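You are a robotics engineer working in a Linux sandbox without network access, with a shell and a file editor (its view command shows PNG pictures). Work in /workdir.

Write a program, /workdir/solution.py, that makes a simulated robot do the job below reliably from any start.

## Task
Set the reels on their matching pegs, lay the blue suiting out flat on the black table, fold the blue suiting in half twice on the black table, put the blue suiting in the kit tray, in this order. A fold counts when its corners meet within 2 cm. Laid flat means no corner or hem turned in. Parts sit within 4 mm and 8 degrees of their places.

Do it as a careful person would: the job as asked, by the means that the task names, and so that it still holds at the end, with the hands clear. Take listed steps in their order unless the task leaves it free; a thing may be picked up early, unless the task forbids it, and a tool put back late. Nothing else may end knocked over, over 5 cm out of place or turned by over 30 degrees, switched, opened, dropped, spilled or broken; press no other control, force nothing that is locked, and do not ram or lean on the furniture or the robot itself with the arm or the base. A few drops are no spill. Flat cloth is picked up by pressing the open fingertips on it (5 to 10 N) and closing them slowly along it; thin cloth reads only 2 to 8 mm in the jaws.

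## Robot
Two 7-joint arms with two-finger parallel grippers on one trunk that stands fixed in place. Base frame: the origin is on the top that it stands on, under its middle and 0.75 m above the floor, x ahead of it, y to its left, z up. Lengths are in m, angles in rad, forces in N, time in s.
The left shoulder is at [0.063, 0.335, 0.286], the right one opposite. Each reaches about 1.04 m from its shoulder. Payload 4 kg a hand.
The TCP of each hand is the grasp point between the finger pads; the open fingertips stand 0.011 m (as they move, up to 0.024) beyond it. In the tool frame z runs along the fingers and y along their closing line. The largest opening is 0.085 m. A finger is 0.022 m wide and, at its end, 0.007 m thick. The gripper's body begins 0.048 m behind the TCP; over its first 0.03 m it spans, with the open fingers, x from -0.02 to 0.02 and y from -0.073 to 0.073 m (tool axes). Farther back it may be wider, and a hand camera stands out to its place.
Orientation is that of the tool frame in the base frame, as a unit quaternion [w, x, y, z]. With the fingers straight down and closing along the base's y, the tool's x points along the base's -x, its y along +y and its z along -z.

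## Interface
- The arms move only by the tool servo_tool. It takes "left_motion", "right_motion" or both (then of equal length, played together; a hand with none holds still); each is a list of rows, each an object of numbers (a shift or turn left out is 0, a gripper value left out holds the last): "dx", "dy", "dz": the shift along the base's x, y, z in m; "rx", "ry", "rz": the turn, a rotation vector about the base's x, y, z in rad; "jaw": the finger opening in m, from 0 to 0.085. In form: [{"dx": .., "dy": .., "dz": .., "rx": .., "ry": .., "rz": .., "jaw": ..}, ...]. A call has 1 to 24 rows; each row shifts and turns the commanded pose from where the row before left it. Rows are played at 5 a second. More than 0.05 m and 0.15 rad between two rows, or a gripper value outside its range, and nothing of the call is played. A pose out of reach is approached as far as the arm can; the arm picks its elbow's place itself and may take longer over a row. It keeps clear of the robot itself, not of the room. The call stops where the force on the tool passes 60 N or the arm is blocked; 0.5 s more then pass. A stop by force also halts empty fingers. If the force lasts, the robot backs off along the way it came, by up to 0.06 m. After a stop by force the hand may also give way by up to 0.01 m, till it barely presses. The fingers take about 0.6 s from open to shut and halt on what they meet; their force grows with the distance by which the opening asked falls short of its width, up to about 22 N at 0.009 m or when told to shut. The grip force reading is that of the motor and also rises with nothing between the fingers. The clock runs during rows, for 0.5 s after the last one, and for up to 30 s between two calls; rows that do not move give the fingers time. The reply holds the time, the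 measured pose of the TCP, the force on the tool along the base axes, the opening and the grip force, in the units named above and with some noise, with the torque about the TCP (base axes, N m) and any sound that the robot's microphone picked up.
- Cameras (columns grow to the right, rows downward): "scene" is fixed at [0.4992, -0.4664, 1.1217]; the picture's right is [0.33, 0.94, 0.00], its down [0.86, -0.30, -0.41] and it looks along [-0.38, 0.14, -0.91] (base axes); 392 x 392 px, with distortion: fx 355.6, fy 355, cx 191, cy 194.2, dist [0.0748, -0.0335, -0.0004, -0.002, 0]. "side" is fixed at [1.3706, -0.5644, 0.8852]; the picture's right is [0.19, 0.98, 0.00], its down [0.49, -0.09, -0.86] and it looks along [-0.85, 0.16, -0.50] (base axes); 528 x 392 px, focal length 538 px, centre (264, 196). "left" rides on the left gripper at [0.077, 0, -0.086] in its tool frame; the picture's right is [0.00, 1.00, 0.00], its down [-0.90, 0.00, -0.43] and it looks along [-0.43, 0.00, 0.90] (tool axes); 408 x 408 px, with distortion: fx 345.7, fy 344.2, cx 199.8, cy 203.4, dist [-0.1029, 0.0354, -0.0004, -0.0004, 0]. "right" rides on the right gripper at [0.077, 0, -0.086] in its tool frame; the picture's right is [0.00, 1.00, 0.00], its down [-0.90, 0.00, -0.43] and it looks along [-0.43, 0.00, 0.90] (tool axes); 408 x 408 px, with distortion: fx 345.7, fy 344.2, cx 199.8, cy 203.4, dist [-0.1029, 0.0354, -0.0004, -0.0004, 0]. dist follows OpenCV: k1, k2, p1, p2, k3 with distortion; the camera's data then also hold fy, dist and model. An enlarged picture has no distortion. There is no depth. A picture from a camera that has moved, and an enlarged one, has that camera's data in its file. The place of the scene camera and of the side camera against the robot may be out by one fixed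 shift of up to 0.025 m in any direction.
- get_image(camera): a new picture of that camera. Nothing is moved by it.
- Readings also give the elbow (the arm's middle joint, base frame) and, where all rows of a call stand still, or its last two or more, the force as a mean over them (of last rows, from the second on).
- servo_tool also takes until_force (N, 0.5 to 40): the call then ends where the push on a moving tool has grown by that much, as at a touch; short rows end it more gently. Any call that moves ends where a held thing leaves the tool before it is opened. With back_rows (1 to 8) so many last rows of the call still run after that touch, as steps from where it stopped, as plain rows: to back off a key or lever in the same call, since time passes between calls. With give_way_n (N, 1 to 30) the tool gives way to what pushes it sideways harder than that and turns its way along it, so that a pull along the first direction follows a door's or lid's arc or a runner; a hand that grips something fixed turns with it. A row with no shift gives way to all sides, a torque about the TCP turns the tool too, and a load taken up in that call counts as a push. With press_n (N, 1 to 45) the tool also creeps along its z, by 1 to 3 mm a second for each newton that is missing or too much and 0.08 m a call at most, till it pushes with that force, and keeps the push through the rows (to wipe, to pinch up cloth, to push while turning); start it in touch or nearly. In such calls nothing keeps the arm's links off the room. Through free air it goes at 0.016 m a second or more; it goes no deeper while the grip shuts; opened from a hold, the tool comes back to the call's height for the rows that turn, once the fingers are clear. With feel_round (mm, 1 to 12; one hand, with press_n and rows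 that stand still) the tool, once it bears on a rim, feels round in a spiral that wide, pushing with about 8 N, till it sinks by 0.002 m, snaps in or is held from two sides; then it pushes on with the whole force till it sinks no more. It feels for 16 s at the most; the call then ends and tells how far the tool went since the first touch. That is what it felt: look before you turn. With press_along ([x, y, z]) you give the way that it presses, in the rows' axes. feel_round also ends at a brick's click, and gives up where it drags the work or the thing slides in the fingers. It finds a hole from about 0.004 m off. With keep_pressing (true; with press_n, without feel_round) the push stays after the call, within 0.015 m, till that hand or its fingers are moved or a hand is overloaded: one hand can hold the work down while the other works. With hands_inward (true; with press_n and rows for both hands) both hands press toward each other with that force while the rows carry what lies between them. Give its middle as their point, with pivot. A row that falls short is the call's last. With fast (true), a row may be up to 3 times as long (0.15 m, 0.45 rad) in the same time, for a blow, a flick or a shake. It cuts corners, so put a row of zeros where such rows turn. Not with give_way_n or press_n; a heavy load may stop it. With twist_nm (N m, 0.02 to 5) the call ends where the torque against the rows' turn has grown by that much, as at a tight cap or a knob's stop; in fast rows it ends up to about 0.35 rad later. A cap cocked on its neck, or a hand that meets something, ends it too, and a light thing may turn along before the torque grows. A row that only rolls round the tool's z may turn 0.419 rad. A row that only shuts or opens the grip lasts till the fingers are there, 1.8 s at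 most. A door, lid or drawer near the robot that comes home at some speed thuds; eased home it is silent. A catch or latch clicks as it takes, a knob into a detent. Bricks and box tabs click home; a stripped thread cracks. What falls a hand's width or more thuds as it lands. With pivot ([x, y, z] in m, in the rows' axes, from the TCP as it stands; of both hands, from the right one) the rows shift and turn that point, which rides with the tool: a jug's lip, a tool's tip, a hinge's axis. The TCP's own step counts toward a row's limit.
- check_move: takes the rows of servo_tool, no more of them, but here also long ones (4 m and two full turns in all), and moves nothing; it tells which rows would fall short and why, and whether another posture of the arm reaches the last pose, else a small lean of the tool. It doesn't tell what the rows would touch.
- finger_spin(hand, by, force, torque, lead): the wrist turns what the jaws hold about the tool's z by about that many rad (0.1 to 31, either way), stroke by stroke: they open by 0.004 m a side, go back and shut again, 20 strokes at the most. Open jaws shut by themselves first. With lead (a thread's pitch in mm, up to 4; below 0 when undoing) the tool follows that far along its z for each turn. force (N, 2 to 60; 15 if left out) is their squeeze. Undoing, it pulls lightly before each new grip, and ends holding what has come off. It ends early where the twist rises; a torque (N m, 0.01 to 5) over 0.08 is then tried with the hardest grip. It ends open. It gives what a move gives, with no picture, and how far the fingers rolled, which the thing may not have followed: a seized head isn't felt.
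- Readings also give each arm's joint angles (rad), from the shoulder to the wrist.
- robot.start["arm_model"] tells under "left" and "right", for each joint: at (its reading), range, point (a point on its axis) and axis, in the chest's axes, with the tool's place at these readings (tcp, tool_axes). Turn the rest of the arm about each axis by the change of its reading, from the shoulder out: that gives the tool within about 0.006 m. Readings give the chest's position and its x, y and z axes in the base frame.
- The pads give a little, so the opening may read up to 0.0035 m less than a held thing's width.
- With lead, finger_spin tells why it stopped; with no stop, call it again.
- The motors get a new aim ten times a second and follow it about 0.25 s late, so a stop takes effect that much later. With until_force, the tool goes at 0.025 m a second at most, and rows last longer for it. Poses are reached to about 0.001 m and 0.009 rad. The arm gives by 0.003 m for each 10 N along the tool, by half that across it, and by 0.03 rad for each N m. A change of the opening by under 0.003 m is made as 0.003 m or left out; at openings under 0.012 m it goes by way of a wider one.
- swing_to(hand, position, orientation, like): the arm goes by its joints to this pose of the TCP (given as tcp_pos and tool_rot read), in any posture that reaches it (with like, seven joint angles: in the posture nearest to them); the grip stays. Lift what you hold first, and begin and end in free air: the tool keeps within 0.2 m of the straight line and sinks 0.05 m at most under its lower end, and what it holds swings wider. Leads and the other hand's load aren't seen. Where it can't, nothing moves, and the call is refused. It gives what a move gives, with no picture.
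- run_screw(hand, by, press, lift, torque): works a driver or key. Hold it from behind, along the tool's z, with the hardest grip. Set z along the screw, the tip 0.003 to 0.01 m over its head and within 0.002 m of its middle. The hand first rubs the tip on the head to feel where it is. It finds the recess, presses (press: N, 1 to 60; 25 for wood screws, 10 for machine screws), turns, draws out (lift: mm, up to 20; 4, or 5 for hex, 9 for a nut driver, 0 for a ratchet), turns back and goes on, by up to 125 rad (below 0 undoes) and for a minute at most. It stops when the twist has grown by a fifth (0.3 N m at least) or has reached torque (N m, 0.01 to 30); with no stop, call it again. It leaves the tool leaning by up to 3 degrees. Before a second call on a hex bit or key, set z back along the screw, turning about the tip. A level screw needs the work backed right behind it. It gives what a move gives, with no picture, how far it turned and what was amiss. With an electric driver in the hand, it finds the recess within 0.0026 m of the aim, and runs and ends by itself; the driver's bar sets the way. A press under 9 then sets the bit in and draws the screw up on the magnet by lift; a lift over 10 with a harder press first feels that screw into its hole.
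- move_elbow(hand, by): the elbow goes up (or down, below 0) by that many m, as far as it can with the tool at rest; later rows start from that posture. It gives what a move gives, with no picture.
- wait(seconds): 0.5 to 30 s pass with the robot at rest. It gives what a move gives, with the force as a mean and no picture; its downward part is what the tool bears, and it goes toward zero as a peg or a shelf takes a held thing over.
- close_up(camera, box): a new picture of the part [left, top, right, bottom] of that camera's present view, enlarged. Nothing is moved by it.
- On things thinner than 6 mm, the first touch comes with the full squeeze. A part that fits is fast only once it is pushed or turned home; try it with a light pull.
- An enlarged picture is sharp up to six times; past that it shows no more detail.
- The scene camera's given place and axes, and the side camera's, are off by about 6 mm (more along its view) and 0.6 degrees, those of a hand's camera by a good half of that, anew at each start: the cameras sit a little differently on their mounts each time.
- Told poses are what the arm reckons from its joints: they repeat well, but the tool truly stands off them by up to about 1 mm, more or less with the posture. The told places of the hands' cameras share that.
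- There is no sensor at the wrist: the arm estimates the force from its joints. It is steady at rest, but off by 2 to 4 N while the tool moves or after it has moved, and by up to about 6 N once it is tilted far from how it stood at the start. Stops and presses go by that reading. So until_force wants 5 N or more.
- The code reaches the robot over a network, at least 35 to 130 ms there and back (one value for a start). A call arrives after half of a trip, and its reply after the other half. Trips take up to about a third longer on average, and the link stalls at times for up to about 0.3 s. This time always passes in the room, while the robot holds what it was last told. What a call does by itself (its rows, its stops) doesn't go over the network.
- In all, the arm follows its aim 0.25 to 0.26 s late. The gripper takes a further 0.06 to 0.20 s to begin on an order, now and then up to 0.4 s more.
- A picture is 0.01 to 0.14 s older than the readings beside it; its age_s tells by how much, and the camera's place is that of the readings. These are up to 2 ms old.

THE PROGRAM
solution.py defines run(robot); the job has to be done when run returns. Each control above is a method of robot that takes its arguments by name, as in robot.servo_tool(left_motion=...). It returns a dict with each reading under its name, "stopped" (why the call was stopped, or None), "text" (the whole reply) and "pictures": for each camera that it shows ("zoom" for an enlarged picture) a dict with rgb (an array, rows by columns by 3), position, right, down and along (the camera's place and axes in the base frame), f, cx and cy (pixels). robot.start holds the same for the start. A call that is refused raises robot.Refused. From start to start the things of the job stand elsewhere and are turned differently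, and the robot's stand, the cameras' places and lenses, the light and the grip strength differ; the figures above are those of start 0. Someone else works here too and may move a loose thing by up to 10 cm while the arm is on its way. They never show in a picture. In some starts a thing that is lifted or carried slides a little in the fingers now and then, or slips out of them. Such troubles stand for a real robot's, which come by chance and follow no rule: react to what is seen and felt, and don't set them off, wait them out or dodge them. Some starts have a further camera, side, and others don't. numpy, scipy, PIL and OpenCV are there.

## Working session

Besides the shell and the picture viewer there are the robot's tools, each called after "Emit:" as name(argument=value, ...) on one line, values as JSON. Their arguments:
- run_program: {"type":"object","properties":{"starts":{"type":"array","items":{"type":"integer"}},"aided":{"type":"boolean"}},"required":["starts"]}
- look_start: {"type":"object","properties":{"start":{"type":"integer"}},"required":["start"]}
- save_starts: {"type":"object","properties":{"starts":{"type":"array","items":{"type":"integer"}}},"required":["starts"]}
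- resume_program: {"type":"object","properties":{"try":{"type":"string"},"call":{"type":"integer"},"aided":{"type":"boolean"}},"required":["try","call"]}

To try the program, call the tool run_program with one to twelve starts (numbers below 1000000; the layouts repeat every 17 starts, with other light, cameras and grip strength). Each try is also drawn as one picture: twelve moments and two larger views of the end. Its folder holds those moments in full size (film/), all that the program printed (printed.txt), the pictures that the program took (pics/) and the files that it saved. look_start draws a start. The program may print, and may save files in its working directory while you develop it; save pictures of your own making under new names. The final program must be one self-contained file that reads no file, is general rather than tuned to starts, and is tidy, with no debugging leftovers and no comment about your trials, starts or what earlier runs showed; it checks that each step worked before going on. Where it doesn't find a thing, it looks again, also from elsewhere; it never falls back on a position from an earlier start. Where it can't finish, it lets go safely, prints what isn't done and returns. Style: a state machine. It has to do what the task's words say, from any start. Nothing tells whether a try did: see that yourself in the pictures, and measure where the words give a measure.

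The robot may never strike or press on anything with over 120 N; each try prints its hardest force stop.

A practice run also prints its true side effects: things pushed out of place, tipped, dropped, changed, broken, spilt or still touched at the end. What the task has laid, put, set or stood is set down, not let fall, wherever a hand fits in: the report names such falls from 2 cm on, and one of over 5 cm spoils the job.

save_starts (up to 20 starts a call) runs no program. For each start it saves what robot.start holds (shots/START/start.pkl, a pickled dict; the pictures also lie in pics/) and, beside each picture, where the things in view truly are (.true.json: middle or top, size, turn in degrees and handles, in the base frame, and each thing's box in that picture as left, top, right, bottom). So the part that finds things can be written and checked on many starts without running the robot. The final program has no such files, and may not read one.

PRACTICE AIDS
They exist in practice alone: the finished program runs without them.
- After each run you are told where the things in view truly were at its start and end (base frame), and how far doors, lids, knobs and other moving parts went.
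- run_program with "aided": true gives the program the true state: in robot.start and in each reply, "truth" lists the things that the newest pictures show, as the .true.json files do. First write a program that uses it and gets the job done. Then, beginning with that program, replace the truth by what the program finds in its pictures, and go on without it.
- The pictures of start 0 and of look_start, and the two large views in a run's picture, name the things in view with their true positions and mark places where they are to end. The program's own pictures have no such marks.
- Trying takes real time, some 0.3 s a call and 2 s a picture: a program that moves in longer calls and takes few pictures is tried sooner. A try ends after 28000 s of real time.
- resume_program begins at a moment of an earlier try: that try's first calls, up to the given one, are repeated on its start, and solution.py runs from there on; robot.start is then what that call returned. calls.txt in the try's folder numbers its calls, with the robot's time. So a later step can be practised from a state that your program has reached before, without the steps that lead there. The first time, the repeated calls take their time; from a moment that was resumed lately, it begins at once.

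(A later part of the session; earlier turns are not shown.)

View /workdir/view/a.png

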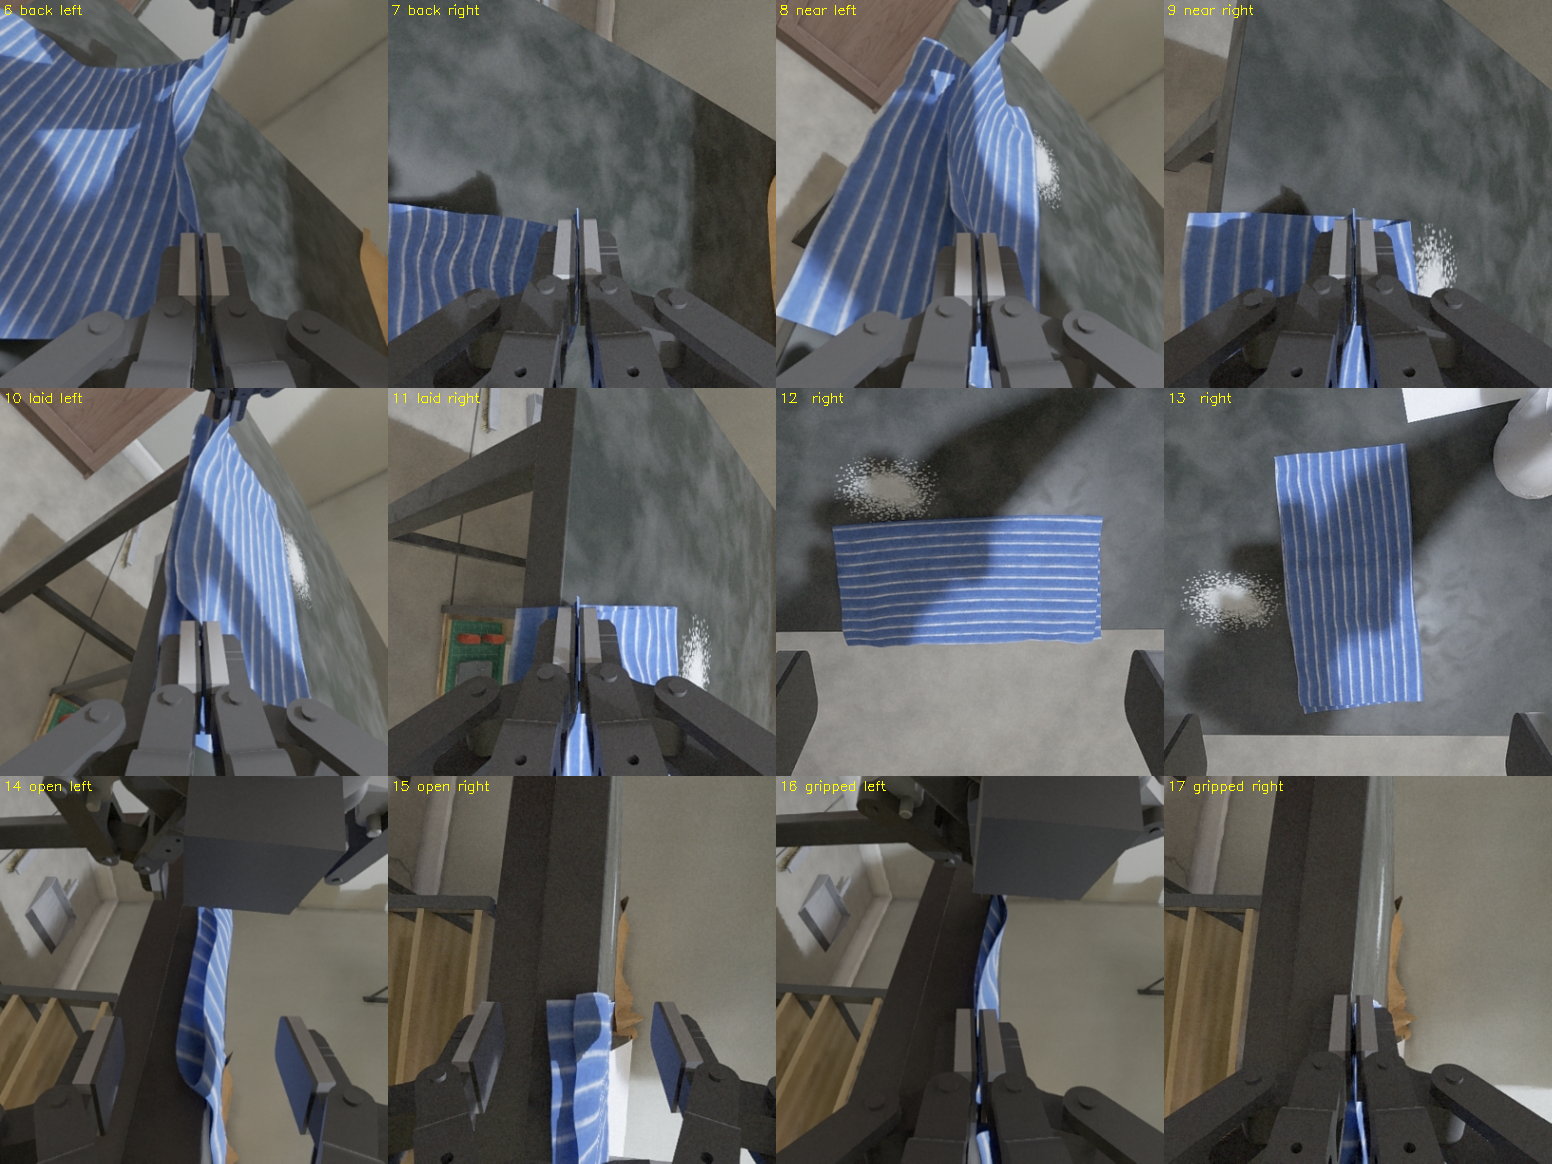

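View /workdir/runs/045_start305/film.png

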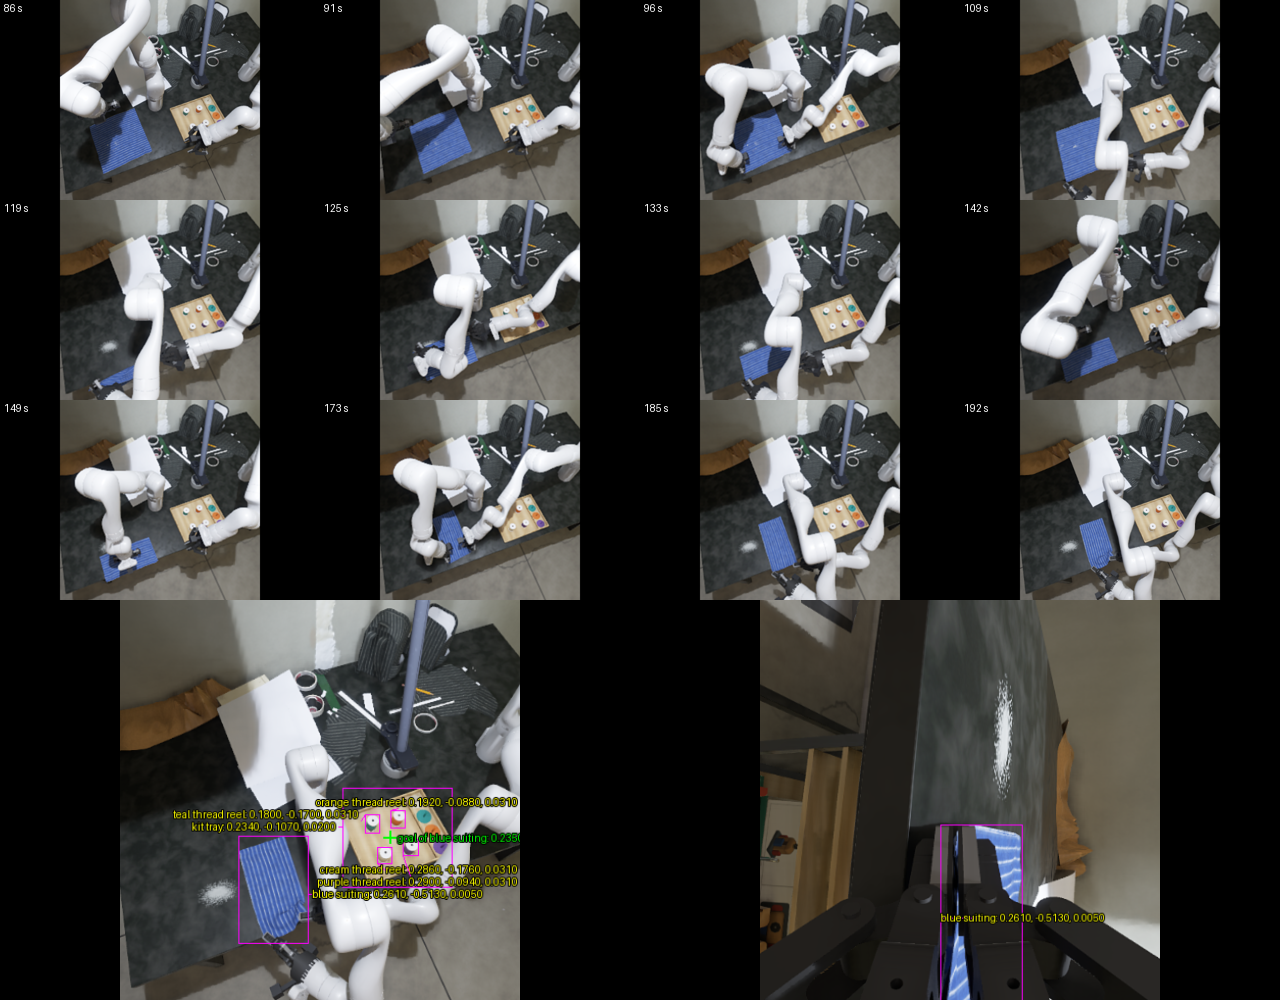

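```bash
cd /workdir; ls src dev runs | head -150; wc -l src/*
```

```text
dev:
b.sh
chain.py
e1.py
e10.py
e11.py
e12.py
e13.py
e14.py
e15.py
e16.py
e17.py
e18.py
e19.py
e2.py
e3.py
e4.py
e5.py
e6.py
e7.py
e8.py
e9.py
hook.py
ik.py
ik2.py
ik3.py
last.sh
lib0.py
m.py
mesh1.py
mesh2.py
mont.py
mount.py
points.py
seq.sh
snaps.py
t1.py
t2.py
tc.py
te.py
tt.py
tv.py
tz.py
vr.py
vz.py
x1.py
x10.py
x11.py
x12.py
x2.py
x3.py
x4.py
x5.py
x6.py
x7.py
x8.py
x9.py

runs:
002_start2
003_start0
004_start0
005_start0
005_start1
005_start2
005_start3
006_start0
006_start2
006_start4
006_start9
008_start0
008_start17
008_start2
008_start4
008_start9
009_start0
010_start0
011_start0
012_start0
013_start0
014_start0
015_start0
016_start0
017_start1
017_start10
017_start14
017_start2
017_start3
017_start4
017_start5
017_start7
017_start8
017_start9
018_start0
019_start0
020_start0
021_start0
022_start0
024_start0
024_start2
024_start7
025_start1
025_start10
025_start11
025_start13
025_start16
025_start2
025_start6
025_start8
026_start203
026_start204
026_start206
026_start210
026_start211
026_start212
026_start215
026_start217
027_start0
028_start0
029_start0
030_start0
030_start1
030_start2
030_start3
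030_start4
030_start5
030_start7
030_start8
031_start10
031_start13
031_start15
031_start2
031_start5
031_start6
031_start7
031_start9
032_start1
032_start10
032_start13
032_start15
032_start8
032_start9
033_start1
033_start10
033_start13
033_start15
033_start8
033_start9
034_start2
035_start2
   17 src/10_head.py
  117 src/20_geometry.py
  198 src/30_rig.py
  152 src/40_cloth_vision.py
  218 src/50_tray_vision.py
  145 src/60_reels.py
  219 src/70_flat.py
  166 src/80_fold.py
   54 src/90_job.py
 1286 total
```

```bash
cd /workdir; cat src/10_head.py src/20_geometry.py src/30_rig.py
```

```text
"""Reels onto their pegs; the blue suiting laid flat, folded twice and put in the kit tray.

The job is a state machine (class Job). Every state starts from a fresh look, so a slip or a
thing that was moved only sends it back to the state that deals with what is seen then.
"""
import math
from collections import Counter
from contextlib import suppress

import cv2
import numpy as np
from scipy import ndimage
from scipy.optimize import least_squares, linear_sum_assignment
from scipy.spatial.transform import Rotation

deg = math.radians


# ---------------------------------------------------------------- geometry and cameras

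FINGERS_DOWN = np.diag([-1.0, 1.0, -1.0])
UP = np.array([0, 0, 0.06, 0, 0, 0])  # added to a pose, takes the fingers clear of the work


def unit(v):
    return np.asarray(v, float) / max(np.linalg.norm(v), 1e-9)


def heading(angle):
    return np.array([math.cos(angle), math.sin(angle)])


def bearing(v):
    return math.atan2(v[1], v[0])


def left_of(v):
    return np.array([-v[1], v[0]])


def nearest_turn(angle, to, period=2 * math.pi):
    """The angle, give or take whole periods, that lies nearest to another."""
    return to + (angle - to + period / 2) % period - period / 2


def ramp(x, zero, one):
    return np.clip((x - zero) / (one - zero), 0.0, 1.0)


def pose(xy, z, yaw, tilt=0.0, roll=0.0):
    """A hand pose. The jaws close across yaw, tilt leans the wrist toward yaw, and roll leans it
    toward the right of yaw."""
    return np.array([xy[0], xy[1], z, yaw, tilt, roll], float)


def tool_axes(p):
    return Rotation.from_euler("ZYX", p[3:]).as_matrix() @ FINGERS_DOWN


def project(picture, points):
    """Pixels at which a picture shows points of the base frame."""
    d = np.asarray(points, float) - picture["position"]
    depth = np.maximum(d @ picture["along"], 1e-3)
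    x, y = d @ picture["right"] / depth, d @ picture["down"] / depth
    if picture.get("dist") is not None:
        k1, k2, p1, p2, k3 = picture["dist"]
        r2 = np.minimum(x * x + y * y, 1.0)
        k = 1 + r2 * (k1 + r2 * (k2 + r2 * k3))
        x, y = x * k + 2 * p1 * x * y + p2 * (r2 + 2 * x * x), y * k + p1 * (r2 + 2 * y * y) + 2 * p2 * x * y
    return np.stack([picture["f"] * x + picture["cx"], picture.get("fy", picture["f"]) * y + picture["cy"]], -1)


def on_level(picture, pixels, z):
    """Where the sight lines of pixels meet the level z."""
    pixels = np.asarray(pixels, float)
    camera = np.array([[picture["f"], 0, picture["cx"]], [0, picture.get("fy", picture["f"]), picture["cy"]], [0, 0, 1]])
    dist = np.array(picture["dist"] if picture.get("dist") is not None else [0.0] * 5, float)
    flat = cv2.undistortPoints(pixels.reshape(-1, 1, 2), camera, dist).reshape(pixels.shape)
    rays = flat[..., :1] * picture["right"] + flat[..., 1:] * picture["down"] + picture["along"]
    origin = np.asarray(picture["position"], float)
    return origin[:2] + rays[..., :2] * (z - origin[2]) / rays[..., 2:]


def remounted(picture, mount):
    """A picture with its camera shifted and turned, in its own axes, by these six numbers."""
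    axes = np.array([picture["right"], picture["down"], picture["along"]], float).T
    right, down, along = (axes @ Rotation.from_rotvec(mount[3:]).as_matrix()).T
    return {**picture, "position": picture["position"] + axes @ mount[:3], "right": right, "down": down, "along": along}


class TopView:
    """A picture redrawn on a level plane: rows run along x, columns along y."""

    def __init__(self, picture, centre, size, z=0.0, step=0.001):
        self.picture, self.step, self.origin = picture, step, np.asarray(centre, float)[:2] - size / 2
        ticks = np.arange(int(size / step)) * step
        self.x, self.y = np.meshgrid(self.origin[0] + ticks, self.origin[1] + ticks, indexing="ij")
        u, v = np.moveaxis(project(picture, np.dstack([self.x, self.y, np.full_like(self.x, z)])), -1, 0).astype(np.float32)
        rgb = np.asarray(picture["rgb"], np.float32)
        self.seen = (u >= 0) & (v >= 0) & (u <= rgb.shape[1] - 1) & (v <= rgb.shape[0] - 1)
        self.rgb = cv2.remap(rgb, u, v, cv2.INTER_LINEAR, borderMode=cv2.BORDER_REPLICATE)

    def points(self, cells):
        return self.origin + np.asarray(cells, float) * self.step

    def sample(self, field, points):
        cells = (np.asarray(points, float) - self.origin) / self.step
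        return ndimage.map_coordinates(field, np.moveaxis(cells, -1, 0), order=1, mode="nearest")


def blur(image, sigma):
    return cv2.GaussianBlur(np.asarray(image, np.float32), (0, 0), sigma)


def disc(radius):
    return cv2.getStructuringElement(cv2.MORPH_ELLIPSE, (2 * radius + 1, 2 * radius + 1))


def closed(mask, radius):
    return cv2.morphologyEx(mask.astype(np.uint8), cv2.MORPH_CLOSE, disc(radius)) > 0


def opened(mask, radius):
    return cv2.morphologyEx(mask.astype(np.uint8), cv2.MORPH_OPEN, disc(radius)) > 0


def grown(mask, radius):
    return cv2.dilate(mask.astype(np.uint8), disc(radius)) > 0


def largest(mask):
    labels, count = ndimage.label(mask)
    return labels == 1 + np.argmax(np.bincount(labels.ravel())[1:]) if count else mask


# ---------------------------------------------------------------- the robot

HANDS = ("left", "right")
HAND_CAMERA = np.array([0.077, 0.0, -0.086])  # in the tool frame
CAMERA_SQUINT = 0.444  # between a hand camera's view and its fingers
HAND_LENGTH = 0.307  # wrist to TCP
ARM_LENGTH = 0.72  # shoulder to wrist
PIN_FORCE = 8.0
ONE_PLY = 0.001  # the least opening that tells of cloth in the jaws


class Trouble(Exception):
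    """A step didn't go as planned; the job lets go and looks again."""


class Rig:
    """Moves by absolute poses, and pictures of places."""

    def __init__(self, robot):
        self.robot, self.now = robot, dict(robot.start)
        chest, axes = np.array(self.now["chest position"]), np.array(self.now["chest axes"])
        self.shoulder = {h: chest + np.array(self.now["arm_model"][h]["point"][1]) @ axes for h in HANDS}
        self.base = {h: (chest + np.array(self.now["arm_model"][h]["point"][0]) @ axes)[:2] for h in HANDS}
        self.yaw = {h: self.easy_yaw(h, self.now[h + "_tcp_pos"]) for h in HANDS}
        self.lens, self.mount = {}, {h: np.zeros(6) for h in HANDS}

    def call(self, tool, **arguments):
        try:
            reply = getattr(self.robot, tool)(**arguments)
        except self.robot.Refused as refusal:
            raise Trouble(f"{tool} was refused: {refusal}") from None
        self.now.update(reply)
        return reply

    def gap(self, hand):
        return self.now[hand + "_finger_gap"]

    def pose(self, hand):
        w, x, y, z = self.now[hand + "_tool_rot"]
        yaw, tilt, roll = Rotation.from_matrix(Rotation.from_quat([x, y, z, w]).as_matrix() @ FINGERS_DOWN).as_euler("ZYX")
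        self.yaw[hand] = nearest_turn(yaw, self.yaw[hand])
        return np.array([*self.now[hand + "_tcp_pos"], self.yaw[hand], tilt, roll])

    def easy_yaw(self, hand, xy):
        """The yaw at which the wrist is in the middle of its range."""
        return bearing(np.asarray(xy[:2]) - self.base[hand]) + math.pi

    def play(self, rows, **options):
        """Plays {hand: rows}. Tells whether a touch that was asked for ended it."""
        for k in range(0, max(map(len, rows.values())), 24):
            stopped = self.call("servo_tool", **{h + "_motion": r[k:k + 24] for h, r in rows.items()}, **options)["stopped"]
            for hand in rows:
                self.pose(hand)
            if stopped and "until_force" in options and "left the tool" not in stopped:
                return True
            if stopped:
                raise Trouble(stopped)
        return False

    def rows(self, ways, step, turn, jaw):
        """Rows that take the hands together through {hand: poses}."""
        tracks = {h: [self.pose(h)] for h in ways}
        for targets in zip(*ways.values()):
            spans = [(tracks[h][-1], np.asarray(t, float)) for h, t in zip(ways, targets)]
            n = max(max(np.linalg.norm((b - a)[:3]) / step, np.abs(b - a)[3:].sum() / turn) for a, b in spans)
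            for h, (a, b) in zip(ways, spans):
                tracks[h] += list(np.linspace(a, b, max(1, math.ceil(n)) + 1)[1:])
        rows = {h: [] for h in ways}
        for h, track in tracks.items():
            for a, b in zip(track, track[1:]):
                spin = Rotation.from_matrix(tool_axes(b) @ tool_axes(a).T).as_rotvec()
                row = dict(zip(("dx", "dy", "dz", "rx", "ry", "rz"), map(float, [*(b - a)[:3], *spin])))
                rows[h].append(row if jaw is None else {**row, "jaw": float(jaw)})
        return rows

    def move(self, ways, step=0.048, jaw=None, strict=True, **options):
        touched = self.play(self.rows(ways, step, 0.145, jaw), **options)
        for h, way in ways.items():
            miss = self.pose(h) - way[-1]
            if strict and not touched and (np.linalg.norm(miss[:3]) > 0.008 or np.abs(miss[3:]).max() > 0.08):
                say('  SHORT', h, r3(miss), 'of', r3(way[-1]), *[r3(self.now[k + '_joint angles'], 1) for k in HANDS], self.now[h + '_ft_force'], self.now['time'])
                if not LENIENT: raise Trouble(f"the {h} hand fell short of its pose")
        return touched

    def reaches(self, ways, jaw=None):
        rows = self.rows(ways, 0.5, 1.2, jaw)
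        return "every row is in reach" in self.call("check_move", **{h + "_motion": r for h, r in rows.items()})["text"]

    def trim(self, hand, target):
        """Takes out the millimetre that a move may leave."""
        miss = target[:3] - self.pose(hand)[:3]
        if np.linalg.norm(miss) > 0.0005:
            self.shift([hand], miss)

    def route(self, hand, target, height):
        """Poses that lead up to a height, round the arm's own base, and down to the target."""
        start = self.pose(hand)
        a, b = start[:2] - self.base[hand], target[:2] - self.base[hand]
        way = [np.r_[start[:2], max(start[2], height), start[3:]], np.r_[target[:2], max(target[2], height), target[3:]]]
        way = list(np.linspace(*way, 4))
        for p, s in zip(way, np.linspace(0, 1, 4)):
            radius = np.linalg.norm(a) * (1 - s) + np.linalg.norm(b) * s
            p[:2] = self.base[hand] + radius * heading(bearing(a) * (1 - s) + bearing(b) * s)
        return way + [target]

    def travel(self, targets, height=0.09, **options):
        self.move({h: self.route(h, t, height) for h, t in targets.items()}, **options)

    def shift(self, hands, by, rows=1, jaw=None, **options):
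        row = dict(zip(("dx", "dy", "dz"), (float(v) / rows for v in by)), **({} if jaw is None else {"jaw": float(jaw)}))
        return self.play({h: [row] * rows for h in hands}, **options)

    def rise(self, hands, z):
        """Lifts hands that are to hold nothing, whatever leaves the fingers on the way."""
        for _ in range(4):
            low = {h: [np.r_[self.pose(h)[:2], z, self.pose(h)[3:]]] for h in hands if self.pose(h)[2] < z - 0.01}
            if low:
                with suppress(Trouble):
                    self.move(low, step=0.03)

    def untwist(self, hand):
        """Over many moves an arm winds itself round its upper arm, which takes it toward its limits."""
        q = self.now[hand + "_joint angles"]
        if abs(q[2]) > 1.3 or abs(math.sin(q[1]) * math.sin(q[2])) > 0.35:
            with suppress(Trouble):
                self.call("swing_to", hand=hand, position=self.now[hand + "_tcp_pos"], orientation=self.now[hand + "_tool_rot"],
                          like=[q[0] - q[2], q[1], 0.0, q[3], 0.0, q[5], q[6]])
            say('  untwist', hand, r3(q, 2), r3(self.now[hand + "_joint angles"], 2))

    def camera_pose(self, xy, height, yaw):
        """The hand pose that puts its camera over a place, looking nearly straight down."""
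        p = pose(xy, height, yaw, 0.3)
        p[:3] -= tool_axes(p) @ HAND_CAMERA
        return p

    def picture(self, camera):
        self.lens[camera] = self.call("get_image", camera=camera)["pictures"][camera]
        return remounted(self.lens[camera], self.mount.get(camera, np.zeros(6)))

    def close_up(self, hand, point, size):
        """An enlarged picture of a square of that size around a point."""
        lens = self.lens.get(hand) or self.robot.start.get("pictures", {}).get(hand) or self.picture(hand)
        p = self.pose(hand)
        axes = tool_axes(p)
        s, c = math.sin(CAMERA_SQUINT), math.cos(CAMERA_SQUINT)
        lens = {**lens, "position": p[:3] + axes @ HAND_CAMERA, "right": axes[:, 1], "down": axes @ [-c, 0, -s], "along": axes @ [-s, 0, c]}
        side = min(lens["rgb"].shape[:2])
        half = min(side / 2, 0.5 * size * lens["f"] / ((np.asarray(point) - lens["position"]) @ lens["along"]))
        u, v = np.clip(project(lens, point), half, side - half)
        box = [int(u - half), int(v - half), int(u + half), int(v + half)]
        return remounted(self.call("close_up", camera=hand, box=box)["pictures"]["zoom"], self.mount[hand])

    def pinch(self, targets, opening, creep=(0.0, 0.0), force=7.0):
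        """Presses the open fingertips on the table at {hand: pose}, closes them slowly while the
        hand creeps on by that much, and lifts a little. Tells the openings that are left."""
        n = math.ceil(opening / 0.0048)
        rows = [{"jaw": float(j), "dx": float(creep[0] / n), "dy": float(creep[1] / n), "rz": 0.001 * (-1) ** k}
                for k, j in enumerate(np.linspace(opening, 0, n + 1)[1:])]
        empty = list(targets)
        for force in (force, 10.0):
            level = {h: np.r_[targets[h][:2], touch_height(targets[h][4]) - 0.003, targets[h][3:]] for h in empty}
            self.travel(level, height=0.075, jaw=opening)
            press = {"press_n": force, "press_along": [0, 0, -1]}
            self.play({h: [{"jaw": opening}] * 3 for h in empty}, **press)
            self.play({h: rows + [{"rz": 0.001}] for h in empty}, **press)
            self.shift(empty, [0, 0, 0.014], rows=2)
            empty = [h for h in targets if self.gap(h) < ONE_PLY]
            if not empty:
                return [self.gap(h) for h in targets]
            say('  missed', empty)
        raise Trouble("the pinch took no cloth")

    def let_go(self, hands, away):
        """Opens low over the table, and leaves the way the cloth was laid."""
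        dx, dy = (float(v) for v in away)
        rows = [{"jaw": 0.028}, {"dx": dx, "dy": dy, "dz": 0.004}, {"dx": dx, "dy": dy, "dz": 0.02}, {"dz": 0.045}]
        self.play({h: rows for h in hands})

    def pin(self, hand, spot, yaw, jaw=0.0):
        """Presses the fingertips on the table."""
        touch = pose(spot, touch_height(0, jaw), yaw)
        self.travel({hand: touch + [0, 0, 0.016, 0, 0, 0]}, height=0.075, jaw=jaw)
        self.move({hand: [touch]}, step=0.006)
        self.play({hand: [{"jaw": jaw}] * 2}, press_n=PIN_FORCE)
        say('  pin', r3(self.pose(hand)[2], 4), self.now[hand + '_ft_force'])

    def slide(self, hand, by, turn=0.0):
        """Draws and turns pinned cloth on the table, and lifts off."""
        n = max(1, math.ceil(np.linalg.norm(by) / 0.012), math.ceil(abs(turn) / 0.08))
        self.play({hand: [{"dx": float(by[0] / n), "dy": float(by[1] / n), "rz": float(turn / n)}] * n}, press_n=PIN_FORCE)
        say('  slid', r3(self.pose(hand)[2], 4), self.now[hand + '_ft_force'])
        self.rise([hand], 0.08)


def touch_height(tilt, jaw=0.0):
    """The TCP's height when the fingertips touch the table. They draw back as they open."""
    return (0.0245 - 0.0135 * (jaw / 0.085) ** 3) * math.cos(tilt) + 0.011 * abs(math.sin(tilt))
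```

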